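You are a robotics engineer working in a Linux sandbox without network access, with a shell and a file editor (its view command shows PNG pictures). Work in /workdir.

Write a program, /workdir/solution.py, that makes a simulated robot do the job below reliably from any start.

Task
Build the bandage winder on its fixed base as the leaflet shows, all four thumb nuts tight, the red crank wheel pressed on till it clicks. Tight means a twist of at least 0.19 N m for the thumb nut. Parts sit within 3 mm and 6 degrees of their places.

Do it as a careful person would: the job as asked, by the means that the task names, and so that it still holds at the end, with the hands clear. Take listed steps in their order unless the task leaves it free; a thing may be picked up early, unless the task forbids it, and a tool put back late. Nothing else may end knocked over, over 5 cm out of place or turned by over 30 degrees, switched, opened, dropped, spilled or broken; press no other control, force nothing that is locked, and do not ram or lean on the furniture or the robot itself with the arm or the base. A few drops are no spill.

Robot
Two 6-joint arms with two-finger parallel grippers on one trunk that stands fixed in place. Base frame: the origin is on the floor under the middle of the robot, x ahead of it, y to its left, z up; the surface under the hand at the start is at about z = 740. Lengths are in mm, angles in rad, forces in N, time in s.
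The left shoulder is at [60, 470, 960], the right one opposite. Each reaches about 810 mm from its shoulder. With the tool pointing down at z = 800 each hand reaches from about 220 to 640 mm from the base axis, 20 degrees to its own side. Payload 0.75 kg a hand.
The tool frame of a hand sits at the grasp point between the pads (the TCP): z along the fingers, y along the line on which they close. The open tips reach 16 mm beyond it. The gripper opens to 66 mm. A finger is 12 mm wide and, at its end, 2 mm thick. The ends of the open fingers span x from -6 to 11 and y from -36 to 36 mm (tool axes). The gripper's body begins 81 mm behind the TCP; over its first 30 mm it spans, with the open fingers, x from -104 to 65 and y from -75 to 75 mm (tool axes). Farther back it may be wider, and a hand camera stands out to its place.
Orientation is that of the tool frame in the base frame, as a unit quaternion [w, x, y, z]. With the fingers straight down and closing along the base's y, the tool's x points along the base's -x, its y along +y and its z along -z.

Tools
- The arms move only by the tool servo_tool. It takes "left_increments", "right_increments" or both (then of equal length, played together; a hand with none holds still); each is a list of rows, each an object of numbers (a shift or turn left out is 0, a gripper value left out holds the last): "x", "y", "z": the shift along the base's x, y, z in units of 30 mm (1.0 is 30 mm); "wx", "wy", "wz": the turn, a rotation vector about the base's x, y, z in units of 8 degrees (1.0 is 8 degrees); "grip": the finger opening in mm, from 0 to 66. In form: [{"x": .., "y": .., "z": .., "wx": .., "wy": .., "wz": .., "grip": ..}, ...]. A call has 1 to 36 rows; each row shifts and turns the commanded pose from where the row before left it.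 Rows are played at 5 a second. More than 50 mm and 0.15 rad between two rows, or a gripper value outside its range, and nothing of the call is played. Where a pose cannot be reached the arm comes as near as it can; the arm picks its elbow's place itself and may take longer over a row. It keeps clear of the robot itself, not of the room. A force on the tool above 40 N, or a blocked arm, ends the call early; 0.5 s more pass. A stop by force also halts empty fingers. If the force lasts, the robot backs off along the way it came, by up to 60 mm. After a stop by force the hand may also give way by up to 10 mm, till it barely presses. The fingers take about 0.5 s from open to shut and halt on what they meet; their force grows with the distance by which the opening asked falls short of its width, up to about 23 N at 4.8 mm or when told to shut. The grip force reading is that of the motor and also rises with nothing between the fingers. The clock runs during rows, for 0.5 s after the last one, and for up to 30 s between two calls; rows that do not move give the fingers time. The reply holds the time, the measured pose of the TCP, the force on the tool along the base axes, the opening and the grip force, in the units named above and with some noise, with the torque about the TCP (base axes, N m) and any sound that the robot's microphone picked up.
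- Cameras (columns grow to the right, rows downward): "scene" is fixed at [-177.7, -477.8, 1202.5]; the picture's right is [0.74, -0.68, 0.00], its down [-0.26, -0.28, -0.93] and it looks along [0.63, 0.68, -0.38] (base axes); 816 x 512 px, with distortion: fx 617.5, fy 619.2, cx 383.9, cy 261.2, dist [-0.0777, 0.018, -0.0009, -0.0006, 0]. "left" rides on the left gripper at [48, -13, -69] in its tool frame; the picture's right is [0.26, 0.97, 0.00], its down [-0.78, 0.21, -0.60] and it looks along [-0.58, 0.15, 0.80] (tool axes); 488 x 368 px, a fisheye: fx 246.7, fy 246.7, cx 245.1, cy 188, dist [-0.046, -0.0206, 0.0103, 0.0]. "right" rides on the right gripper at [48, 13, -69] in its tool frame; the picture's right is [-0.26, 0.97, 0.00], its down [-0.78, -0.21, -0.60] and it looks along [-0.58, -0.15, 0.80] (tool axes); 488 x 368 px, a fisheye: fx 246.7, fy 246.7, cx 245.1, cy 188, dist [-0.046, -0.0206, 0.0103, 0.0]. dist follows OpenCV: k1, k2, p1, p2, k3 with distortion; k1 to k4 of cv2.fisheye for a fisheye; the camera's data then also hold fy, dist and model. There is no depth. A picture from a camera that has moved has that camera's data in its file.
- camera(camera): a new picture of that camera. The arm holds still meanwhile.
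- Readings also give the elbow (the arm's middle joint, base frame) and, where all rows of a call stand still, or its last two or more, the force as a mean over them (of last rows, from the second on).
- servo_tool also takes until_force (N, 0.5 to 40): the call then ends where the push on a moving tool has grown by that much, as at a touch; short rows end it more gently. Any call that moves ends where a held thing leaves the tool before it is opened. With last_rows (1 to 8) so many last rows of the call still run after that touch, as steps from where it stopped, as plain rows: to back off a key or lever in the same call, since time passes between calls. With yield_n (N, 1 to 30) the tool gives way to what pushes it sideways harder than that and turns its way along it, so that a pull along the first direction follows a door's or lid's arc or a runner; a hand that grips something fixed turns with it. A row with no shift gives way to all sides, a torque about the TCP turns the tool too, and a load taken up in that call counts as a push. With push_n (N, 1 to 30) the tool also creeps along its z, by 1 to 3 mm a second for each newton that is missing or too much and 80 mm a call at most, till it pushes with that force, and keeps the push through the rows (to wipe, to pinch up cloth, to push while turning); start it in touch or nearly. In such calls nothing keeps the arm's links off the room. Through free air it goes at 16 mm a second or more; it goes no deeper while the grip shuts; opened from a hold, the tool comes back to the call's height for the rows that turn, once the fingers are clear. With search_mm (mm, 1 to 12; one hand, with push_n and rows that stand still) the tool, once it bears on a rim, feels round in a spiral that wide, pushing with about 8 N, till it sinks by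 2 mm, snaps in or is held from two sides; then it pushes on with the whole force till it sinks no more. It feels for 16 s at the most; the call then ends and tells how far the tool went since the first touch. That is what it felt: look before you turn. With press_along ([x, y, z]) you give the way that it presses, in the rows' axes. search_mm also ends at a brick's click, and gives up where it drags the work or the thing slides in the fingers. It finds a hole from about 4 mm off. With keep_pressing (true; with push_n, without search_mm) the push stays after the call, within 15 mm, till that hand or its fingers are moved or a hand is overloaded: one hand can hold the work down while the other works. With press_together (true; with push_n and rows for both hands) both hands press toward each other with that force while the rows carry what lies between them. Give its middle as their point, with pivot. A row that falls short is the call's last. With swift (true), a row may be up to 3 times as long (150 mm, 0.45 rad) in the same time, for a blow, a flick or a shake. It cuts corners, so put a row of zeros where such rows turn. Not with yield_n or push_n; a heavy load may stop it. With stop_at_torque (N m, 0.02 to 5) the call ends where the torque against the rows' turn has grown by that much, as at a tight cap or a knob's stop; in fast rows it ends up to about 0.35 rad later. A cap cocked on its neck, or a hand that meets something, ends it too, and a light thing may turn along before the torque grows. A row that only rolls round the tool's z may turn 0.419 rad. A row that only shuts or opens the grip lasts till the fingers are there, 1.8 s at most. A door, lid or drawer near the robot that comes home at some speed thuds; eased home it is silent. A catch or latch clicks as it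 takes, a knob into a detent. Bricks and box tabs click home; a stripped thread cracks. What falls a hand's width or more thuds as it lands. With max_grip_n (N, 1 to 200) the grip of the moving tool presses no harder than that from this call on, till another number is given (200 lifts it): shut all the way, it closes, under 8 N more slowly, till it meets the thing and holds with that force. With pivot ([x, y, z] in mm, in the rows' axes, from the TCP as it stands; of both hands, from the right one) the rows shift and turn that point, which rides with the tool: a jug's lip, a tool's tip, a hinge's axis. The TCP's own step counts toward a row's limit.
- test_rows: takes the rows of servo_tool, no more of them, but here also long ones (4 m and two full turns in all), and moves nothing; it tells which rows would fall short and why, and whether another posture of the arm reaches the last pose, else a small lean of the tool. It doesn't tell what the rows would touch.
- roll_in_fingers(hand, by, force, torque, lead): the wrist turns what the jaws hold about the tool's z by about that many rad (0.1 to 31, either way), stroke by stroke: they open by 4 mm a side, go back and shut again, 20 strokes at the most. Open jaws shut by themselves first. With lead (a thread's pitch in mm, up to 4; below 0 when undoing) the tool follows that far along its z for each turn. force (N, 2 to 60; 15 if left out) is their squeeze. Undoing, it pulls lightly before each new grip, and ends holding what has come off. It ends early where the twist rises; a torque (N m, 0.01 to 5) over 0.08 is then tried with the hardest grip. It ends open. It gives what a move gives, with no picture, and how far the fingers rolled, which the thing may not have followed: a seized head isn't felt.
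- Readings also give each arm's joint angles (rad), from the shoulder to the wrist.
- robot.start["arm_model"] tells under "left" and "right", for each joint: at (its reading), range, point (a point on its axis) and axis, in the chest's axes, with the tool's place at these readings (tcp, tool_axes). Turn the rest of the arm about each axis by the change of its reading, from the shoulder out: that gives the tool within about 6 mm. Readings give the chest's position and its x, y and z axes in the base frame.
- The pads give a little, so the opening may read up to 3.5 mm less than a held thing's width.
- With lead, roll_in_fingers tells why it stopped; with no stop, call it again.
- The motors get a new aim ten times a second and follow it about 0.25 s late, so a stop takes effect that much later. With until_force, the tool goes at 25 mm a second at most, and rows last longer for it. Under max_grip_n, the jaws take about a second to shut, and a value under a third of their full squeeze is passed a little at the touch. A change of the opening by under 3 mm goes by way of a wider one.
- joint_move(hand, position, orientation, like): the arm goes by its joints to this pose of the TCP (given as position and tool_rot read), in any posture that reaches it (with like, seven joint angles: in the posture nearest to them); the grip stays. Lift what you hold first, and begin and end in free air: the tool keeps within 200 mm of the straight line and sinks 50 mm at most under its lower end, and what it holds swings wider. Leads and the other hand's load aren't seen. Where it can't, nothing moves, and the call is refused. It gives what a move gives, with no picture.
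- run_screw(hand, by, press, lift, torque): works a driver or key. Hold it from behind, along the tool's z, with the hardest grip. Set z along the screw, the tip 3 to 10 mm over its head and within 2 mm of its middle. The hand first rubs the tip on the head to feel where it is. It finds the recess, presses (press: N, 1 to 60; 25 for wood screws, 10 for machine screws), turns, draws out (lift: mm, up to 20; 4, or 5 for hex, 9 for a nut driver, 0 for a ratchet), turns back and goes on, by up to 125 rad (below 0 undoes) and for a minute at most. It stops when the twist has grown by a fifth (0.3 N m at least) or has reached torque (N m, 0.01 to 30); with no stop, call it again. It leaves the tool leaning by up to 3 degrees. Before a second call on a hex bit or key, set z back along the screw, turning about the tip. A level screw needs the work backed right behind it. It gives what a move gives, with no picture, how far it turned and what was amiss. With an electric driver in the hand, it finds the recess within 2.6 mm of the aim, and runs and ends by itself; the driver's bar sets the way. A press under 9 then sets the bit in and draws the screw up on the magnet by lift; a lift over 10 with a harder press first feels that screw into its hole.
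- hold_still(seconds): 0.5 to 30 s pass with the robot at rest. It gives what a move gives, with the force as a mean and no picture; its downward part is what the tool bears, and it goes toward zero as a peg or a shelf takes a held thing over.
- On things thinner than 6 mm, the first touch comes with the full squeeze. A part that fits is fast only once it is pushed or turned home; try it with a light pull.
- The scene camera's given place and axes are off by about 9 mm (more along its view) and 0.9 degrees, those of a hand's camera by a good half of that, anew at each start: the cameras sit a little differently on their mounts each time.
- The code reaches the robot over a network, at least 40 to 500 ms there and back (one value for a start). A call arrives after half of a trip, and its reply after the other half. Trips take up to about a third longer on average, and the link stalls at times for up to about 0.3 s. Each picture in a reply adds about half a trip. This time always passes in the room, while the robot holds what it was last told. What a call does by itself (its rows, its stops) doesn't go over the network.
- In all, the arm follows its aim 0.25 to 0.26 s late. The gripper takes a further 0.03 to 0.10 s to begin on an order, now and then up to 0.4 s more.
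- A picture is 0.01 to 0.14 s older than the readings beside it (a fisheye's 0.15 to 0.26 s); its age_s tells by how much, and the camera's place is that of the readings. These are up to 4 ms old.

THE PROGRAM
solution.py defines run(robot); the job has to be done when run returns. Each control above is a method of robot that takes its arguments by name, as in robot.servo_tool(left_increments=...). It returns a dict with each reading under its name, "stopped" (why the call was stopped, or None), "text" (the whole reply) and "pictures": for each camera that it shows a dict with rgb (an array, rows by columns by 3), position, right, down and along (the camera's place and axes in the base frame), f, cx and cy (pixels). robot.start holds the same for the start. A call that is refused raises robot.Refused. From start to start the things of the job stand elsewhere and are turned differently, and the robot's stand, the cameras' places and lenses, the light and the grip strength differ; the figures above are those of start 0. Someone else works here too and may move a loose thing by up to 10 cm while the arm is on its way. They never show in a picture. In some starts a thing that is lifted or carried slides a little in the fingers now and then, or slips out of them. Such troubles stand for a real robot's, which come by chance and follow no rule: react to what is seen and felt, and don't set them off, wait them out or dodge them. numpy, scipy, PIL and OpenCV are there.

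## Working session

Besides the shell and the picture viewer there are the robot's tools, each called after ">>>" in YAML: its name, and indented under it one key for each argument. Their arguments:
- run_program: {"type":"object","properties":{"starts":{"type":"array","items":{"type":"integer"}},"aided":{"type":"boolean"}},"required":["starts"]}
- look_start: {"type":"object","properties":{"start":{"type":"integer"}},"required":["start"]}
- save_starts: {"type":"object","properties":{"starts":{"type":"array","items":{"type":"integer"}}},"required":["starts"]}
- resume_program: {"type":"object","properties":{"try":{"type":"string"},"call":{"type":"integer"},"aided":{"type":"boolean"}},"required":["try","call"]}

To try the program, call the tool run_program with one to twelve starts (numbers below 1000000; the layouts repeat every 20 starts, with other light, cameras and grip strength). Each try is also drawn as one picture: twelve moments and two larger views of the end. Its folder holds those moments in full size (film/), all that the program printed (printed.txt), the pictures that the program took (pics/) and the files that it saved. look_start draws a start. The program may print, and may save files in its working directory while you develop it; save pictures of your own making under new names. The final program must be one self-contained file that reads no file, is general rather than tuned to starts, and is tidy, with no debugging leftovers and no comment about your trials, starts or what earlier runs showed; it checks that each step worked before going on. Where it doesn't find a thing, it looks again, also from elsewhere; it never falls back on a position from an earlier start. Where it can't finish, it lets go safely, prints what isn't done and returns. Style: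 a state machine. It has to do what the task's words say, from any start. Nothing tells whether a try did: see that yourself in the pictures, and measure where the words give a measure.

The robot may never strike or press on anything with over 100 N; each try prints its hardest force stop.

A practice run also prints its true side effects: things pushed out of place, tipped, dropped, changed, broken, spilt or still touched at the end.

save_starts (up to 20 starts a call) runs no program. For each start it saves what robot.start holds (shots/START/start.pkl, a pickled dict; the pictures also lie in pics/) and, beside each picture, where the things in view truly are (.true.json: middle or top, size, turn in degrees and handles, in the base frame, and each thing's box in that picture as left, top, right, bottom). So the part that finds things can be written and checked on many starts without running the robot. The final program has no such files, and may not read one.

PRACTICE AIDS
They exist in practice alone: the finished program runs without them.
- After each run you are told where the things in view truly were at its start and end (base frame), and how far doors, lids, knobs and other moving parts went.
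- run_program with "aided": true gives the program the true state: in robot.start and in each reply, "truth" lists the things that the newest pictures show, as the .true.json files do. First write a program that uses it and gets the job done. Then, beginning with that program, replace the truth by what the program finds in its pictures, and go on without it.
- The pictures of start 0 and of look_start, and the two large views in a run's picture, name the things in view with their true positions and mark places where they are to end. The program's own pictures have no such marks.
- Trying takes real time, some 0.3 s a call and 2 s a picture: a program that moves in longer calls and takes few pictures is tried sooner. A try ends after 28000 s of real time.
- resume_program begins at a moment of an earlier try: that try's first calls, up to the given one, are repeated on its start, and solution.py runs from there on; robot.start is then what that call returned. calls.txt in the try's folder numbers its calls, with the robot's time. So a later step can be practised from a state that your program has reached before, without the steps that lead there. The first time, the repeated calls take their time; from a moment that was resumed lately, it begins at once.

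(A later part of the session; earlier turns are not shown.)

```bash
cd /workdir && cat src/c_vision.py src/d_arm.py
```

```text
# ---------------------------------------------------------------------------------------------
# Pictures and the fitting of models to them
# ---------------------------------------------------------------------------------------------
def disc(radius):
    return cv2.getStructuringElement(cv2.MORPH_ELLIPSE, (2 * radius + 1,) * 2)


class Picture:
    """A fisheye picture, white-balanced on the table.  camera is the Frame that it was taken from."""

    def __init__(self, data, camera):
        self.camera = camera
        self.focal = np.array([data["f"], data["fy"]])
        self.centre = np.array([data["cx"], data["cy"]])
        self.dist = np.asarray(data["dist"], float)
        rgb = cv2.GaussianBlur(data["rgb"].astype(np.float32), (0, 0), 0.6)
        grey = rgb.mean(axis=2)
        pale = np.ptp(rgb, axis=2) < 0.28 * rgb.max(axis=2)
        low, high = np.percentile(grey[pale & (grey > 0.4 * np.percentile(grey, 97))], [25, 75])
        self.rgb = rgb / np.median(rgb[pale & (grey >= low) & (grey <= high)], axis=0)
        rows, columns = np.indices(grey.shape)
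        self.valid = np.hypot(columns - self.centre[0], rows - self.centre[1]) < 0.965 * self.focal[0]
        self.valid[:2] = self.valid[-2:] = self.valid[:, :2] = self.valid[:, -2:] = False
        self.likeness = self.classify()

    @property
    def T(self):
        return self.camera.T

    def classify(self):
        """For each material, how much each pixel looks like it (0 to 1)."""
        rgb = cv2.GaussianBlur(self.rgb, (0, 0), 0.6) + 0.03
        red, blue = np.log(rgb[..., 0] / rgb[..., 1]), np.log(rgb[..., 2] / rgb[..., 1])
        light = rgb[..., 1]
        warm = red - blue
        grey = ramp(np.hypot(red, blue), 0.28, 0.14)
        timber = ramp(warm, 0.25, 0.5) * ramp(red + 0.38 * blue, -0.03, 0.05) * ramp(red + blue, 0.45, 0.25)
        maps = dict(
            brown=timber * ramp(light, 1.0, 0.8),
            label=ramp(blue, -0.08, -0.16) * ramp(red, 0.2, 0.12) * ramp(light, 0.6, 0.8),
            steel=ramp(warm, 0.55, 0.3) * ramp(red, -0.45, -0.25) * ramp(light, 0.15, 0.25),
            blue=ramp(warm, -0.14, -0.34) * ramp(blue, 0.04, 0.1),
            wood=timber * ramp(light, 0.35, 0.55),
            brass=ramp(blue, -0.3, -0.55) * ramp(red + 0.38 * blue, 0.06, -0.03),
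            cream=ramp(warm, 0.03, 0.08) * ramp(warm, 0.35, 0.25) * (0.55 * ramp(light, 0.2, 0.3) + 0.45 * ramp(light, 0.95, 1.2)),
            red=ramp(red, 0.5, 0.85) * ramp(blue, -0.45, -0.25),
            black=grey * ramp(light, 0.6, 0.42),
            finger=grey * ramp(light, 0.55, 0.36))
        anything = np.ones_like(light)
        return np.stack([maps.get(name, anything) for name in MATERIALS]).astype(np.float32)

    def like(self, material):
        return self.likeness[MATERIAL[material]]

    def distort(self, angle):
        return angle * (1 + np.polyval(np.r_[self.dist[::-1], 0], angle ** 2))

    def project(self, points):
        """Pixels of points given in the camera's axes."""
        radius = np.hypot(points[:, 0], points[:, 1]) + 1e-9
        angle = np.minimum(np.arctan2(radius, points[:, 2]), 1.4)
        return self.centre + self.focal * points[:, :2] * (self.distort(angle) / radius)[:, None]

    def pixels(self, points):
        return self.project(apply(inv(self.T), np.atleast_2d(points)))

    def rays(self, pixels):
        """Unit directions, in the base frame, of pixels."""
        xy = (np.atleast_2d(pixels) - self.centre) / self.focal
        radius = np.hypot(xy[:, 0], xy[:, 1]) + 1e-9
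        angle = radius.copy()
        for _ in range(5):
            angle *= radius / self.distort(angle)
        return np.c_[xy * (np.sin(angle) / radius)[:, None], np.cos(angle)] @ self.T[:3, :3].T

    def on_level(self, pixels, z):
        rays = self.rays(pixels)
        return self.T[:3, 3] + rays * ((z - self.T[2, 3]) / np.minimum(rays[:, 2], -0.02))[:, None]

    def read(self, image, pixels, mode=cv2.INTER_LINEAR):
        """Values of an image at an array of pixels (rows x columns x 2)."""
        return cv2.remap(image, pixels.astype(np.float32), None, mode)

    def inside(self, pixels):
        column = np.clip(np.rint(pixels[..., 0]).astype(int), 0, self.valid.shape[1] - 1)
        row = np.clip(np.rint(pixels[..., 1]).astype(int), 0, self.valid.shape[0] - 1)
        return self.valid[row, column]

    def render(self, bodies, pixels):
        """Distance, body number, material and normal of what the models show at pixels."""
        rays = self.rays(pixels)
        depth, owner = np.full(len(rays), np.inf), np.full(len(rays), -1)
        material, normal = np.zeros(len(rays), int), np.zeros((len(rays), 3))
        for number, body in enumerate(bodies):
            R, to_middle = body.T[:3, :3], apply(body.T, body.model.middle) - self.T[:3, 3]
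            if not np.any(to_middle @ to_middle - (rays @ to_middle) ** 2 < body.model.radius ** 2):
                continue
            d, m, n = body.model.cast(apply(inv(body.T), self.T[:3, 3]), rays @ R)
            front = d < depth
            depth[front], owner[front], material[front], normal[front] = d[front], number, m[front], n[front] @ R.T
        return depth, owner, material, normal

    def cover(self, bodies, margin):
        """The pixels that bodies take up, widened by margin pixels."""
        mask = np.zeros(self.valid.shape, np.uint8)
        for body in bodies:
            for solid in body.model.solids:
                ends = solid.points[solid.edges]
                points = apply(inv(self.T) @ body.T, np.vstack([solid.points, ends.mean(axis=1)]))
                if points[:, 2].max() > 0:
                    cv2.fillConvexPoly(mask, cv2.convexHull(np.rint(self.project(points)).astype(np.int32)), 1)
        return cv2.dilate(mask, disc(margin)) > 0


class Outline:
    """Points along the visible edges of a body in a picture, and where the picture has them."""

    def __init__(self, picture, body, others, spacing=4.0):
        self.picture, self.body = picture, body
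        model, to_camera = body.model, inv(picture.T) @ body.T
        facing = model.faces @ np.r_[inv(to_camera)[:3, 3], 1] > 0
        shown = np.flatnonzero((facing[:, 0] != facing[:, 1]) | (facing[:, 0] & model.sharp))
        corners = picture.project(apply(to_camera, model.points))
        lengths = np.linalg.norm(np.diff(corners[model.edges[shown]], axis=1)[:, 0], axis=1)
        counts = np.where(lengths > 1, np.maximum(np.rint(lengths / spacing), 1), 0).astype(int)
        edge = np.repeat(shown, counts)
        along = (np.arange(len(edge)) - np.repeat(np.cumsum(counts) - counts, counts) + 0.5) / np.repeat(counts, counts)
        a, b = model.points[model.edges[edge, 0]], model.points[model.edges[edge, 1]]
        points = a + (b - a) * along[:, None]
        seen = apply(to_camera, points)
        pixels = picture.project(seen)
        tangent = picture.project(apply(to_camera, points + (b - a) * 1e-3)) - pixels
        normals = tangent[:, ::-1] * [1, -1] / (np.linalg.norm(tangent, axis=1)[:, None] + 1e-12)
        distance = np.linalg.norm(seen, axis=1)

        sides = np.vstack([pixels - 0.7 * normals, pixels + 0.7 * normals]).reshape(-1, 2)
        rendered = picture.render([body] + [other for other in others if other is not body], sides)
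        depth, owner, material, normal = (np.stack(np.split(values, 2)) for values in rendered)
        own = (owner == 0) & (np.abs(depth - distance) < 4 + 0.03 * distance) & (material == model.edge_material[edge])
        hidden = np.any((owner != 0) & (depth < distance - 3), axis=0)
        differs = (material[0] != material[1]) | (np.sum(normal[0] * normal[1], axis=1) < 0.6)
        differs &= np.any(material != MATERIAL["finger"], axis=0)
        glancing = np.abs(np.sum(normal * picture.rays(pixels), axis=2)) < 0.25
        material[glancing & np.isin(material, GLOSSY)] = MATERIAL["other"]
        differs &= np.any(material != MATERIAL["other"], axis=0)
        keep = own.any(axis=0) & ~hidden & differs & picture.inside(pixels) & (seen[:, 2] > 5)
        self.points, self.pixels, self.normals = points[keep], pixels[keep], normals[keep]
        self.edge, self.along, self.sides = edge[keep], along[keep], material[:, keep]
        self.target, self.weight = self.pixels, np.zeros(keep.sum())

    def search(self, reach):
        """Looks up to reach pixels across each edge for the step between its two materials."""
        picture, count = self.picture, len(self.points)
        if not count:
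            return self
        offsets = np.arange(-2 * int(reach) - 5, 2 * int(reach) + 6) / 2
        line = self.pixels[:, None] + offsets[None, :, None] * self.normals[:, None]
        tangent = (self.normals[:, ::-1] * [1, -1])[:, None]
        colours = sum(picture.read(picture.rgb, line + k * tangent) for k in (-1, 0, 1)) / 3
        slope = np.zeros(line.shape[:2])
        slope[:, 1:-1] = np.linalg.norm(colours[:, 2:] - colours[:, :-2], axis=2)
        likeness = {m: picture.read(picture.likeness[m], line) for m in np.unique(self.sides)}
        looks = np.array([[likeness[m][i] for i, m in enumerate(side)] for side in self.sides])
        shaded = 0.7 * ramp(colours.mean(axis=2), 0.3, 0.15)
        looks = np.maximum(looks, shaded * (self.sides[0] == self.sides[1])[:, None])
        vague = np.isin(self.sides, [MATERIAL["other"], MATERIAL["hole"]])[:, :, None]
        looks = np.where(vague, 1 - 0.85 * looks[::-1], looks)
        agreement = looks[0][:, :-10] * looks[1][:, 10:]
        middle = slope[:, 5:-5]
        peak = (middle >= slope[:, 4:-6]) & (middle >= slope[:, 6:-4])
        valid = picture.inside(line)
        contrast = middle / np.clip(0.2 + 1.3 * colours[:, 5:-5].mean(axis=2), 0, 1)
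        score = peak * agreement * np.minimum(contrast, 0.25) * valid[:, :-10] * valid[:, 10:]
        best = np.argmax(score * np.exp(-0.7 * (offsets[5:-5] / reach) ** 2), axis=1)
        rows = np.arange(count)
        before, at, after = (slope[rows, best + 5 + k] for k in (-1, 0, 1))
        fine = 0.25 * (after - before) / np.maximum(2 * at - before - after, 1e-6)
        self.target = self.pixels + (offsets[best + 5] + np.clip(fine, -0.25, 0.25))[:, None] * self.normals
        crease = self.sides[0] == self.sides[1]
        self.weight = ramp(score[rows, best], 0.008, 0.05) * np.where(crease, 0.6 * (reach < 5), 1.0)
        return self

    def misses(self):
        """Pixels by which the edge points miss what was found, for the poses as they are now."""
        pixels = self.picture.project(apply(inv(self.picture.T) @ self.body.T, self.points))
        return np.sum((pixels - self.target) * self.normals, axis=1)

    def slopes(self):
        """How the misses change with a twist of the body in its own frame."""
        to_camera = inv(self.picture.T) @ self.body.T
        seen = apply(to_camera, self.points)
        pixels = self.picture.project(seen)
        by_shift = np.array([np.sum((self.picture.project(seen + 0.01 * axis) - pixels) * self.normals, axis=1)
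                             for axis in to_camera[:3, :3].T]).T / 0.01
        return np.c_[by_shift, np.cross(self.points, by_shift)]

    def chain(self):
        """That twist for each unknown of the belief."""
        return adjoint(inv(self.body.T)) @ (self.body.slopes() - self.picture.camera.slopes())

    def doubt(self):
        """Pixels by which the edges may lie off where they are believed to be."""
        if not len(self.points):
            return 0.0
        slopes, chain = self.slopes(), self.chain()
        return float(np.sqrt(np.mean(np.sum(slopes @ (chain @ self.body.belief.P @ chain.T) * slopes, axis=1))))

    @property
    def hits(self):
        return (self.weight > 0.3) & (np.abs(self.misses()) < 1.2)

    def share(self, unseen):
        """The share of the edges that were found, among those that tell most about the least sure axis.

        unseen is what an axis counts for that no edge tells about.
        """
        if not len(self.points):
            return 0.0
        telling = self.slopes()[:, :3] ** 2
        telling /= telling.sum(axis=1)[:, None]
        return float(np.min((self.hits @ telling[:, :2] + 0.5 * unseen) / (telling[:, :2].sum(axis=0) + 0.5)))


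class Fit:
    """Changes the belief till the outlines of bodies lie on the edges in a picture.

    It has to be closed with keep() or undo().
    """

    EDGE_SIGMA = 1.5
    MODEL_SIGMA = sigmas(0.15, 0.1)

    def __init__(self, picture, bodies, hiding, widest=24):
        self.picture = picture
        self.belief = belief = picture.camera.belief
        self.start, self.prior = belief.x, inv(belief.P)
        self.information = self.prior
        outlines = [Outline(picture, body, hiding) for body in bodies]
        reaches = {o.body: np.clip(3 * o.doubt(), 4, widest) for o in outlines if len(o.points) > 5}
        outlines = [o for o in outlines if o.body in reaches]
        while outlines:
            for outline in outlines:
                outline.search(round(reaches[outline.body]))
            chains = [outline.chain() for outline in outlines]
            for part in (2, 3, 5):
                self.step(outlines, chains, [max(reaches[o.body] / part, 0.5) for o in outlines])
            if max(reaches.values()) <= 2:
                break
            reaches = {body: max(0.6 * reach, 2) for body, reach in reaches.items()}
            outlines = [Outline(picture, body, hiding) for body in reaches]
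        self.outlines = {outline.body: outline for outline in outlines}

    def share(self, body, unseen=1.0):
        return self.outlines[body].share(unseen) if body in self.outlines else 0.0

    def match(self, body):
        """The share of all edges of a body that were found."""
        return float(np.mean(self.outlines[body].hits)) if body in self.outlines and len(self.outlines[body].points) else 0.0

    def step(self, outlines, chains, scales):
        self.information, pull = self.prior.copy(), self.prior @ (self.belief.x - self.start)
        for outline, chain, scale in zip(outlines, chains, scales):
            misses, slopes = outline.misses(), outline.slopes()
            weight = outline.weight / (1 + (misses / scale) ** 2) ** 2 / max(self.EDGE_SIGMA, scale) ** 2
            own = slopes.T @ (slopes * weight[:, None])
            trust = inv(np.eye(6) + own * self.MODEL_SIGMA ** 2)
            self.information += chain.T @ (trust @ own) @ chain
            pull += chain.T @ (trust @ (slopes.T @ (weight * misses)))
        self.belief.set(self.belief.x - np.linalg.solve(self.information, pull))

    def keep(self):
        P = inv(self.information)
        self.belief.P = (P + P.T) / 2

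    def undo(self):
        self.belief.set(self.start)


# ---------------------------------------------------------------------------------------------
# The arms
# ---------------------------------------------------------------------------------------------
JOINTS = [0, 1, 3, 4, 5, 6]     # the readings' third angle belongs to no joint
OPEN = 66.0
TRAVEL_LEVEL = TABLE + 135


class Trouble(Exception):
    """A step did not work."""


class Chain:
    """The kinematics of an arm about its shoulder, from robot.start["arm_model"].

    Both arms count their angles as the left one does; the joints that are mirrored have even ranges.
    """

    def __init__(self, start, side):
        model = start["arm_model"][side]
        at, self.limits = np.array(model["at"])[JOINTS], np.array(model["range"])[JOINTS]
        _, shoulder, elbow, _, wrist, _ = np.array(model["point"])[JOINTS]
        self.shoulder = shift(*shoulder + start["chest position"])
        self.upper, self.fore, self.hand = norm(elbow - shoulder), norm(wrist - elbow), norm(model["tcp"] - wrist)
        out, _, up = apply(spin("z", -at[0] * model["axis"][0][2]), elbow - shoulder)
        self.lean = np.arctan2(out, up) - at[1]

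    def frames(self, q):
        """The frame after each joint, and the tool's; q may hold many postures."""
        waist = spin("z", -q[..., 0])
        upper = waist @ spin("y", q[..., 1] + self.lean)
        fore = upper @ shift(z=self.upper) @ spin("y", q[..., 2] - self.lean - np.pi / 2)
        rolled = fore @ shift(x=self.fore) @ spin("x", -q[..., 3])
        bent = rolled @ spin("y", q[..., 4])
        tool = bent @ shift(x=self.hand) @ spin("x", -q[..., 5]) @ turn("y", 90)
        return waist, upper, fore, rolled, bent, tool

    def forward(self, q):
        return self.frames(q)[-1]

    def weight(self, q):
        """How the height of the arm's weight changes with each joint."""
        _, _, elbow, wrist, _, tool = self.frames(q[..., None, :] + np.vstack([np.zeros(6), 0.001 * np.eye(6)]))
        heights = (0.5 * elbow + 1.05 * wrist + 0.45 * tool)[..., 2, 3]
        return (heights[..., 1:] - heights[..., :1]) / 0.001

    def screws(self, q):
        """The tool's twist about the shoulder for each joint."""
        return np.array([sign * adjoint(T)[:, axis] for T, sign, axis
                         in zip(self.frames(q), (-1, 1, 1, -1, 1, -1), (5, 4, 4, 3, 4, 5))]).T

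    def inverse(self, T, least_bend=0.0):
        """Joint angles for one or many poses; a wrist out of reach is drawn in."""
        x, y, z = np.moveaxis(T[..., :3, 3] - self.hand * T[..., :3, 2], -1, 0)
        cosine = (x * x + y * y + z * z - self.upper ** 2 - self.fore ** 2) / (2 * self.upper * self.fore)
        bend = np.arccos(np.clip(cosine, -1, np.cos(least_bend)))
        lean = np.arctan2(np.hypot(x, y), z) - np.arctan2(self.fore * np.sin(bend), self.upper + self.fore * np.cos(bend))
        waist = -np.arctan2(y, x)
        R = spin("y", np.pi / 2 - lean - bend) @ spin("z", waist) @ T @ turn("y", -90)
        return np.stack([waist, lean - self.lean, bend + self.lean, -np.arctan2(R[..., 1, 0], -R[..., 2, 0]),
                         np.arccos(np.clip(R[..., 0, 0], -1, 1)), -np.arctan2(R[..., 0, 1], R[..., 0, 2])], axis=-1)


class Links(Frame):
    """The end of a chain whose joints each read wrong by an unknown angle."""

    def __init__(self, base, chain, sigma):
        super().__init__(base.belief)
        self.put(base, np.eye(4), sigma)
        self.chain, self.q = chain, np.zeros(6)

    @property
    def local(self):
        return self.chain.forward(self.q + self.offset)

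    def own_slopes(self):
        return adjoint(self.parent.T) @ self.chain.screws(self.q + self.offset)


class Arm:
    """An arm that is steered by true poses of its hand.

    Friction lets each joint trail its command by up to BAND, so commands lead by that much.  They
    also make up for the sag of the joints under the arm's weight.
    """

    BAND = np.array([3.0, 19.0, 7.0, 3.0, 3.0, 3.0]) / 1000
    SAG = np.array([0.0, 16.6, 3.2, 57.0, 38.0, 0.0]) / 1000 / 500
    LEAST_BEND = 0.4

    def __init__(self, robot, belief, side):
        self.robot, self.belief, self.side = robot, belief, side
        self.chain = Chain(robot.start, side)
        self.base = Frame(belief).put(None, self.chain.shoulder, sigmas(7, 0.6))
        self.links = Links(self.base, self.chain, np.array([0.02, 0.03, 0.04, 0.04, 0.04, 0.08]))
        self.flange = Frame(belief).put(self.links, np.eye(4), sigmas(2.5, 0.7))
        self.hand = Frame(belief).put(self.flange, np.eye(4), sigmas(0.7, 0.15))
        self.camera = Frame(belief)
        self.body = Frame(belief, GRIPPER[side]).put(self.hand, np.eye(4))
        self.fingers = [Frame(belief, FINGERS[s]) for s in BOTH]
        self.load, self.reply, self.last_view = None, robot.start, None
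        self.read(robot.start)
        self.command = self.q
        self.mount_camera(robot.start["pictures"][side])

    def read(self, reply):
        w, x, y, z = reply[self.side + "_tool_rot"]
        self.reading = pose(reply[self.side + "_position"], Rotation.from_quat([x, y, z, w]).as_matrix())
        self.links.q = self.chain.inverse(inv(self.chain.shoulder) @ self.reading)
        self.width, self.reply = reply[self.side + "_gripper_width"], reply
        self.force, self.torque = np.array(reply[self.side + "_wrist_force"]), np.array(reply[self.side + "_ft_torque"])
        for finger, s in zip(self.fingers, BOTH):
            finger.put(self.hand, shift(y=s * self.width / 2))

    def mount_camera(self, data):
        """Finds how the camera sits on the hand from the fingers in its picture."""
        axes = Rotation.from_matrix(np.array([data["right"], data["down"], data["along"]]).T).as_matrix()
        self.camera.put(self.hand, inv(self.reading) @ pose(data["position"], axes), sigmas(5, 0.4))
        picture = Picture(data, self.camera)
        picture.valid[250:] = False
        Fit(picture, self.fingers, self.fingers)
        self.camera.put(self.hand, self.camera.local)

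    def snap(self):
        """A picture.  The calibration's local error is forgotten as the posture changes."""
        if self.last_view is not None:
            self.belief.forget(self.hand.slots, 0.98 * np.exp(-norm(self.q - self.last_view) ** 2 / 0.25))
        self.last_view = self.q
        return Picture(self.robot.camera(camera=self.side)["pictures"][self.side], self.camera)

    @property
    def q(self):
        return self.links.q

    @property
    def T(self):
        return self.hand.T

    def poses(self, q):
        return self.base.T @ self.chain.forward(q + self.links.offset) @ self.flange.local @ self.hand.local

    def joints(self, T):
        least_bend = self.LEAST_BEND - 0.1 + max(self.links.offset[2], 0)
        T = inv(self.base.T) @ T @ inv(self.flange.local @ self.hand.local)
        return self.chain.inverse(T, least_bend) - self.links.offset

    def strain(self, T):
        """How awkward poses are: 0 is easy, and infinite is out of reach."""
        q = self.joints(T)
        bend = q[..., 2] - self.chain.lean + min(self.links.offset[2], 0)
        room = np.minimum(q - self.chain.limits[:, 0], self.chain.limits[:, 1] - q).min(axis=-1)
        possible = (bend > self.LEAST_BEND) & (room > 0.04) & (q[..., 4] > 0.17) & (np.abs(q[..., 3]) < 1.7)
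        strain = 2 * ramp(bend, 0.8, self.LEAST_BEND) ** 2 + 2 * ramp(q[..., 4], 0.6, 0.17) ** 2 + 2 * ramp(room, 0.3, 0.04) ** 2
        return np.where(possible, strain, np.inf)

    def send(self, commands, grip=None, **options):
        """Plays joint commands as rows."""
        joints = np.vstack([self.command, commands])
        poses = self.chain.forward(joints + self.SAG * self.chain.weight(joints))
        rows = []
        for a, b in zip(poses, poses[1:]):
            step = gap(a, b)
            parts = int(max(norm(step[:3]) / 49, norm(step[3:]) / 0.148)) + 1
            rows += [dict(zip(("x", "y", "z", "wx", "wy", "wz"), (step / parts / sigmas(30, 8)).tolist())) for _ in range(parts)]
        if grip is not None:
            rows[0]["grip"] = float(np.clip(grip, 0, OPEN))
        self.command = joints[-1]
        for first in range(0, len(rows), 36):
            self.read(self.robot.servo_tool(**{self.side + "_increments": rows[first:first + 36]}, **options))
            if self.reply["stopped"]:
                self.command = self.q
                raise Trouble(f"the {self.side} arm was stopped: {self.reply['stopped']}")

    def lead(self, path):
        """The commands that take the joints along a path."""
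        commands, last = [], self.q
        lag = np.clip(self.command - self.q, -self.BAND, self.BAND)
        for q in path:
            moving = np.abs(q - last) > 0.0006
            lag, last = np.where(moving, np.sign(q - last) * self.BAND, lag), np.where(moving, q, last)
            commands.append(last + lag)
        return commands, lag

    def push(self, path, rest=2, grip=None):
        """Moves along joint angles that may lie beyond what the hand touches."""
        commands, lag = self.lead(path)
        self.send(commands + commands[-1:] * rest, grip)
        return lag

    def follow(self, path, rest=3, grip=None):
        """Moves through free air, and learns from where the joints come to rest."""
        before, lag = self.q, self.push(path, rest, grip)
        lag = np.where(np.abs(self.q - before) > 0.002, lag, np.clip(self.command - self.q, -self.BAND, self.BAND))
        self.command = self.command + 0.7 * (self.q + lag - self.command)

    def line(self, T, step=20.0, start=None):
        """Joint angles along the straight way to a pose, easing in and out."""
        start = self.T if start is None else start
        way = gap(start, T)
        count = int(1.5 * max(norm(way[:3]) / step, norm(way[3:]) / (0.005 * step))) + 1
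        return self.joints(np.array([moved(start, way * share) for share in easing(count)]))

    def arc(self, start, end, step=40.0):
        """Joint angles that run evenly from one posture to another, easing in and out."""
        poses = self.chain.forward(np.linspace(start, end, 6))
        steps = np.array([gap(a, b) for a, b in zip(poses, poses[1:])])
        count = 7.5 * max(np.linalg.norm(steps[:, :3], axis=1).max() / step, np.linalg.norm(steps[:, 3:], axis=1).max() / 0.14)
        return start + easing(int(count) + 1)[:, None] * (end - start)

    def points(self, opening):
        """Points all over the hand, in its own axes."""
        return np.vstack([self.body.model.skin[::7]] + [points + (0, s * opening / 2, 0) for s in BOTH for points in
                                                    (FINGERS[s].solids[0].skin(9), FINGERS[s].skin[::5])])

    def travel(self, T, grip=None):
        """Moves the hand up, over all things on the table, and down to a pose."""
        points = self.points(OPEN)[::5]
        if self.load:
            points = np.vstack([points, apply(self.load.local, self.load.model.points)])

        def raised(poses):
            poses = np.array(poses)
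            poses[:, 2, 3] += np.maximum(TRAVEL_LEVEL - apply(poses, points)[..., 2].min(axis=1), 0)
            return poses

        start, end = raised([self.T, T])
        across = self.joints(raised(self.poses(self.arc(self.joints(start), self.joints(end)))))
        self.follow(np.vstack([self.line(start, 30), across, self.line(T, 25, end)]), grip=grip)

    def move(self, T, step=12.0):
        self.follow(self.line(T, step), rest=2)

    def grip(self, opening, **options):
        self.send([self.command] * 2, opening, **options)


def easing(count):
    shares = np.arange(1, count + 1) / count
    return shares ** 2 * (3 - 2 * shares)
```

```bash
cd /workdir && cat src/e_world.py
```

```text
# ---------------------------------------------------------------------------------------------
# The things on the table: finding them and keeping track of them
# ---------------------------------------------------------------------------------------------
KIT = dict(plate=1, rack=1, cheek=2, roller=3, bearing=2, spindle=1, bar=2, nut=4, wheel=1)
# How a thing is found: its material, the heights at which that shows, the height of its origin,
# and the turns at which its footprint is tried.
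Sign = namedtuple("Sign", "kind material heights level yaws")
SIGNS = (Sign("plate", "brown", (17,), PLATE_HEIGHT, range(0, 90, 6)),
         Sign("roller", "cream", (22,), RACK_AXIS["roller"], range(0, 180, 5)),
         Sign("roller", "cream", (9,), 7, range(0, 180, 5)),
         Sign("cheek", "blue", (12, 32, 52), 0, range(0, 180, 5)),
         Sign("bar", "wood", (2, 10), 0, range(0, 180, 5)),
         Sign("wheel", "red", (3, 16), 0, (0,)),
         Sign("bearing", "brass", (2, 7, 15), 0, (0,)),
         Sign("nut", "black", (3, 13), 0, (0,)))
# Turns that leave the footprint much the same, so that only a closer look tells them apart.
TURNS = dict(plate=(0, 90, 180, 270), rack=(0,), cheek=(0, 180), roller=(0,), bearing=range(0, 180, 30),
             spindle=(0, 180), bar=(0,), nut=(0,), wheel=range(0, 360, 20))
LEAST_SHARE = dict(plate=0.65, rack=0.2, cheek=0.66, roller=0.45, bearing=0.35, spindle=0.3, bar=0.55, nut=0.55, wheel=0.42)
CELL = 2.0
AREA_X, AREA_Y = np.arange(180, 860, CELL), np.arange(-560, 660, CELL)


def cells(points):
    """Row and column of points in a map of the table."""
    return (np.clip(np.rint((points[..., 1] - AREA_Y[0]) / CELL), 0, len(AREA_Y) - 1).astype(int),
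            np.clip(np.rint((points[..., 0] - AREA_X[0]) / CELL), 0, len(AREA_X) - 1).astype(int))


def fill(image, points, value):
    """Fills the convex hull of points (column, row)."""
    cv2.fillConvexPoly(image, cv2.convexHull(np.rint(points * 8).astype(np.int32)), value, shift=3)


@functools.cache
def stencil(sign, yaw):
    """A filter that answers 1 to the footprint of a thing with nothing of its colour around it."""
    model = MODELS[sign.kind]
    half = int(model.radius / CELL) + 8
    inner = np.zeros((2 * half + 1,) * 2, np.uint8)
    for solid in model.solids:
        if solid.material == MATERIAL[sign.material]:
            fill(inner, apply(turn("z", yaw), solid.points)[:, :2] / CELL + half, 1)
    ring = cv2.dilate(inner, disc(6)) - cv2.dilate(inner, disc(2))
    return (inner / inner.sum() - ring / ring.sum()).astype(np.float32)


class Part(Frame):
    """state is "unseen", "loose", "held" or "mounted"."""

    def __init__(self, belief, kind):
        super().__init__(belief, MODELS[kind])
        self.kind, self.state = kind, "unseen"
        self.unturned = None        # its pose in a skewed hand, in case the fingers have not lined it up

    def lay(self, T, sigma):
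        self.put(None, T, sigma, shift(*T[:3, 3]))
        self.state = "loose"

    def put_down(self, sigma):
        self.lay(flat(*self.T[:2, 3], TABLE - self.model.underside, heading(self.T)), sigma)

    def hold(self, arm, T, slide=1.0):
        self.put(arm.hand, T, sigmas((2 * slide, 0.4, 2 * slide), (1.0, 3 * slide, 1.0)), shift(*PAD))
        self.state, arm.load = "held", self

    def mount(self, plate, T):
        self.put(plate, T, sigmas(1.5, 2))
        self.state = "mounted"


class Plan:
    """A picture laid flat on the table, to search for footprints in."""

    REACH = 340

    def __init__(self, picture):
        self.picture, self.levels = picture, {}
        x, y = picture.T[:2, 3]
        self.xs, self.ys = AREA_X[np.abs(AREA_X - x) < self.REACH], AREA_Y[np.abs(AREA_Y - y) < self.REACH]

    def read(self, image, height):
        if height not in self.levels:
            x, y = np.meshgrid(self.xs, self.ys)
            points = np.c_[x.ravel(), y.ravel(), np.full(x.size, TABLE + height)]
            self.levels[height] = self.picture.pixels(points).reshape(*x.shape, 2)
        return self.picture.read(image.astype(np.float32), self.levels[height])

    def candidates(self, sign, free):
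        """The likeliest poses of a thing among the free pixels, best first."""
        likeness = ramp(self.picture.like(sign.material), 0.3, 0.7) * free
        shown = np.min([self.read(likeness, height) for height in sign.heights], axis=0)
        area, found = np.sum(stencil(sign, 0) > 0), []
        _, labels = cv2.connectedComponents(cv2.dilate((shown > 0.5).astype(np.uint8), disc(4)))
        for label, (rows, columns) in enumerate(find_objects(labels), 1):
            patch = shown[rows, columns] * (labels[rows, columns] == label)
            for _ in range(3):
                if patch.sum() < 0.3 * area:
                    break
                scores = np.array([cv2.filter2D(patch, -1, stencil(sign, yaw), borderType=cv2.BORDER_CONSTANT)
                                   for yaw in sign.yaws])
                turned, row, column = best = np.unravel_index(scores.argmax(), scores.shape)
                if scores[best] < 0.3:
                    break
                T = flat(self.xs[columns][column], self.ys[rows][row], TABLE + sign.level, sign.yaws[turned])
                found.append((scores[best], T))
                taken = np.zeros(patch.shape, np.uint8)
                fill(taken, (apply(T, MODELS[sign.kind].points)[:, :2] - (self.xs[columns][0], self.ys[rows][0])) / CELL, 1)
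                patch = patch * (cv2.dilate(taken, disc(3)) == 0)
        return [T for _, T in sorted(found, key=lambda item: -item[0])]


class World:
    def __init__(self, robot):
        self.belief = Belief()
        self.arms = self.left, self.right = [Arm(robot, self.belief, side) for side in ("left", "right")]
        self.parts = [Part(self.belief, kind) for kind, count in KIT.items() for _ in range(count)]
        self.plate, self.rack = self.parts[:2]
        self.trial, self.decoys = Frame(self.belief), []
        self.strangers = np.zeros((len(AREA_Y), len(AREA_X)), np.float32)

    def of(self, kind, state):
        return [part for part in self.parts if part.kind == kind and part.state == state]

    def known(self):
        return [part for part in self.parts if part.state != "unseen"]

    def hiding(self, arm):
        other = self.left if arm is self.right else self.right
        return self.known() + arm.fingers + other.fingers + [other.body]

    def look(self, arm, search=True):
        """Takes a picture, and learns from it where the hand and the things are."""
        picture = arm.snap()
        if self.plate.state != "unseen" and Outline(picture, self.plate, arm.fingers).doubt() > 7:
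            self.anchor(arm, picture)
        fit = self.track(arm, picture)
        if search:
            self.search(arm, picture)
        return fit

    def anchor(self, arm, picture):
        """Brings a hand that is badly known to terms with the plate."""
        free = picture.valid & ~picture.cover(arm.fingers, 2)
        for T in Plan(picture).candidates(SIGNS[0], free)[:1]:
            quarter = 90 * round((heading(self.plate.T) - heading(T)) / 90)
            self.trial.model = self.plate.model
            self.trial.put(picture.camera, inv(picture.T) @ T @ turn("z", quarter), sigmas(10, 4))
            fit = Fit(picture, [self.trial], arm.fingers, 20)
            share, seen = fit.share(self.trial), self.trial.local
            note("anchor", share)
            fit.undo()
            if share > 0.55:
                self.belief.align(self.plate, self.trial.put(picture.camera, seen))

    def track(self, arm, picture):
        """Fits all known things; those that are plainly not where they were become unseen."""
        bodies, hiding = self.known(), self.hiding(arm)
        if arm.load:
            self.refit_load(arm, picture)
        fit = Fit(picture, bodies, hiding)
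        poor = [body for body in fit.outlines if fit.match(body) < 0.3]
        if poor:
            fit.undo()
            for body in poor:
                if body.state == "loose" and body is not self.plate and self.gone(picture, body, hiding):
                    body.state = "unseen"
            fit = Fit(picture, [body for body in bodies if body not in poor], self.hiding(arm))
        fit.keep()
        return fit

    def refit_load(self, arm, picture):
        """A held part may have slid or swung in the fingers since it was last seen."""
        part, before, results = arm.load, arm.load.local, []
        guesses = [(swing, slide, shift(*PAD) @ turn("y", swing) @ shift(*-PAD) @ before) for swing, slide
                   in ((0, 0.3), (0, 1), (3, 1), (-3, 1), (7, 1), (-7, 1), (12, 1.5), (-12, 1.5), (18, 2), (-18, 2), (0, 4))]
        if part.unturned is not None:
            way = gap(shift(*-PAD) @ before, shift(*-PAD) @ part.unturned)[3:]
            guesses += [(0, 2, shift(*PAD) @ pose(rotation=rotation(way * share)) @ shift(*-PAD) @ before) for share in (0.25, 0.5, 0.75, 1)]
        for swing, slide, guess in guesses:
            part.hold(arm, guess, slide)
            fit = Fit(picture, [part], self.hiding(arm))
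            results.append((0.75 * fit.match(part) + 0.25 * fit.share(part) - 0.003 * abs(swing), part.local))
            fit.undo()
            if results[-1][0] > 0.72:
                break
        share, found = max(results, key=lambda result: result[0])
        note("load", np.array([r[0] for r in results]), gap(before, found) / sigmas(1, 1))
        part.hold(arm, found if share > 0.3 else before, 0.3)

    @staticmethod
    def colour(picture, body, hiding):
        """The share of a body that is in view, and how much that looks as it should."""
        pixels = picture.pixels(apply(body.T, body.model.skin[::1 + len(body.model.skin) // 150]))
        _, owner, material, _ = picture.render([body] + [other for other in hiding if other is not body], pixels)
        shown = (owner == 0) & picture.inside(pixels)
        if not shown.any():
            return 0.0, 0.0
        column, row = np.rint(pixels[shown]).astype(int).T
        return shown.sum() / max(np.sum(picture.render([body], pixels)[1] == 0), 1), picture.likeness[material[shown], row, column].mean()

    def gone(self, picture, body, hiding):
        shown, colour = self.colour(picture, body, hiding)
        return shown > 0.6 and colour < 0.4 and norm(body.T[:3, 3] - picture.T[:3, 3]) < 380

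    def search(self, arm, picture):
        """Looks for the things that are unseen."""
        plan = Plan(picture)
        for sign in SIGNS:
            wanted = len(self.of(sign.kind, "unseen"))
            if wanted and (sign.kind == "plate" or self.plate.state != "unseen"):
                free = picture.valid & ~picture.cover(self.hiding(arm), 1)
                for T in plan.candidates(sign, free)[:wanted + 2]:
                    for part in self.of(sign.kind, "unseen")[:1]:
                        self.identify(arm, picture, part, [T], on_table(4, 4 if len(sign.yaws) > 1 else 12))
            if sign.kind == "roller":
                self.search_rack(arm, picture)

    def search_rack(self, arm, picture):
        """The rack shows little of itself and the spindle has no colour, so the rollers lead to both."""
        def in_notch(rack, part):
            x, y, _ = apply(inv(rack), part.T[:3, 3])
            return np.abs(x - np.array(RACK_NOTCHES)).min() < 8 and abs(y) < 15

        racked = [part for part in self.of("roller", "loose") if part.T[2, 3] > TABLE + 15]
        if racked and (self.rack.state == "unseen" or not all(in_notch(self.rack.T, part) for part in racked)):
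            places = [racked[-1].T @ shift(-x, 0, -RACK_AXIS["roller"]) for x in RACK_NOTCHES]
            counts = [sum(in_notch(T, part) for part in racked) for T in places]
            self.identify(arm, picture, self.rack, [T for T, count in zip(places, counts) if count == max(counts)], on_table(2, 1))
            for bar in self.of("bar", "loose"):
                bar.state = "unseen" if self.overlaps(bar) else "loose"
        for kind in RACK_AXIS if self.rack.state == "loose" else ():
            for part in self.of(kind, "unseen")[:1]:
                self.identify(arm, picture, part, [self.rack.T @ shift(x, 0, RACK_AXIS[kind]) for x in range(-100, 101, 40)], on_table(2.5, 1.5))

    def identify(self, arm, picture, part, places, sigma, strictness=1.0):
        """Takes the place and turn that fit best, if they fit well, as those of a thing."""
        part.state = "unseen"
        hiding, results = self.hiding(arm), []
        places = [T for T in places if not any(kind == part.kind and norm(T[:2, 3] - spot) < 15 for kind, spot in self.decoys)]
        for T in [place @ turn("z", yaw) for place in places for yaw in TURNS[part.kind]]:
            part.lay(T, sigma)
            if not self.overlaps(part):
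                results.append((self.colour(picture, part, hiding), T))
        least_shown = 0.25 if part is self.rack else 0.55
        poses = [T for (shown, _), T in sorted(results, key=lambda result: -result[0][1]) if shown > least_shown]
        results = []
        for T in poses[:2 if part.kind == "wheel" else 8]:
            part.lay(T, sigma)
            fit = Fit(picture, [part], hiding, 20 if part is self.plate else 10)
            shown, colour = self.colour(picture, part, hiding)
            results.append((fit.share(part, 0), shown, colour - self.halo(picture, part, hiding), part.T, inv(picture.T) @ part.T))
            fit.undo()
        share, shown, colour, T, seen = max(results, key=lambda result: result[0], default=(0, 0, 0, None, None))
        if results: note("identify", part.kind, [round(b[0], 2) for b in results], T[:2, 3].round(), round(shown, 2), round(colour, 2))
        if share > strictness * LEAST_SHARE[part.kind] and shown > least_shown and colour > (0.35 if part.kind in ("bearing", "rack") else 0.45):
            part.lay(T, on_table(40, 12))
            self.belief.align(part, self.trial.put(picture.camera, seen))
            Fit(picture, [part], hiding, 4).keep()
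        else:
            part.state = "unseen"

    @staticmethod
    def halo(picture, part, hiding):
        """What it counts against a small part that its colour goes on around it."""
        if part.kind not in ("bearing", "nut"):
            return 0.0
        ring = picture.cover([part], 5) & ~picture.cover([part], 2) & ~picture.cover(hiding, 2) & picture.valid
        spill = picture.likeness[part.model.solids[0].material][ring].sum() / (ring.sum() + 1)
        return float(spill) * (10 if part.kind == "bearing" else 2)

    def overlaps(self, part):
        """Whether the middle of a thing lies within the bounds of another."""
        middle = apply(part.T, part.model.middle)
        for other in self.known():
            if other is not part and not (other is self.rack and part.kind in RACK_AXIS) and part is not self.rack:
                point = apply(inv(other.T), middle)
                if np.all((point > other.model.points.min(axis=0) - 4) & (point < other.model.points.max(axis=0) + 4)):
                    return True
        return False

    def map_strangers(self, pictures):
        """Heights of the coloured things that are no parts of the kit."""
        x, y = np.meshgrid(AREA_X[::2], AREA_Y[::2])
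        heights = np.array([10, 30, 50, 70, 90])
        votes = np.zeros((len(heights), *x.shape))
        for picture in pictures:
            rgb = picture.rgb + 0.03
            tint = np.log(rgb.max(axis=2) / rgb.min(axis=2))
            vote = np.where(tint > 0.25, 1.0 * ~picture.cover(self.known(), 5), -9.0 * (tint < 0.1) * (rgb[..., 1] > 0.6))
            for level, height in zip(votes, heights):
                pixels = picture.pixels(np.c_[x.ravel(), y.ravel(), np.full(x.size, TABLE + height)]).reshape(*x.shape, 2)
                level += picture.read((vote * picture.valid).astype(np.float32), pixels, cv2.INTER_NEAREST)
        solid = [cv2.morphologyEx((level > 1.5).astype(np.uint8), cv2.MORPH_OPEN, disc(1)) for level in votes]
        tops = np.max(solid * (heights + 15)[:, None, None], axis=0).astype(np.float32)
        self.strangers = cv2.resize(tops, self.strangers.shape[::-1], interpolation=cv2.INTER_NEAREST)
```

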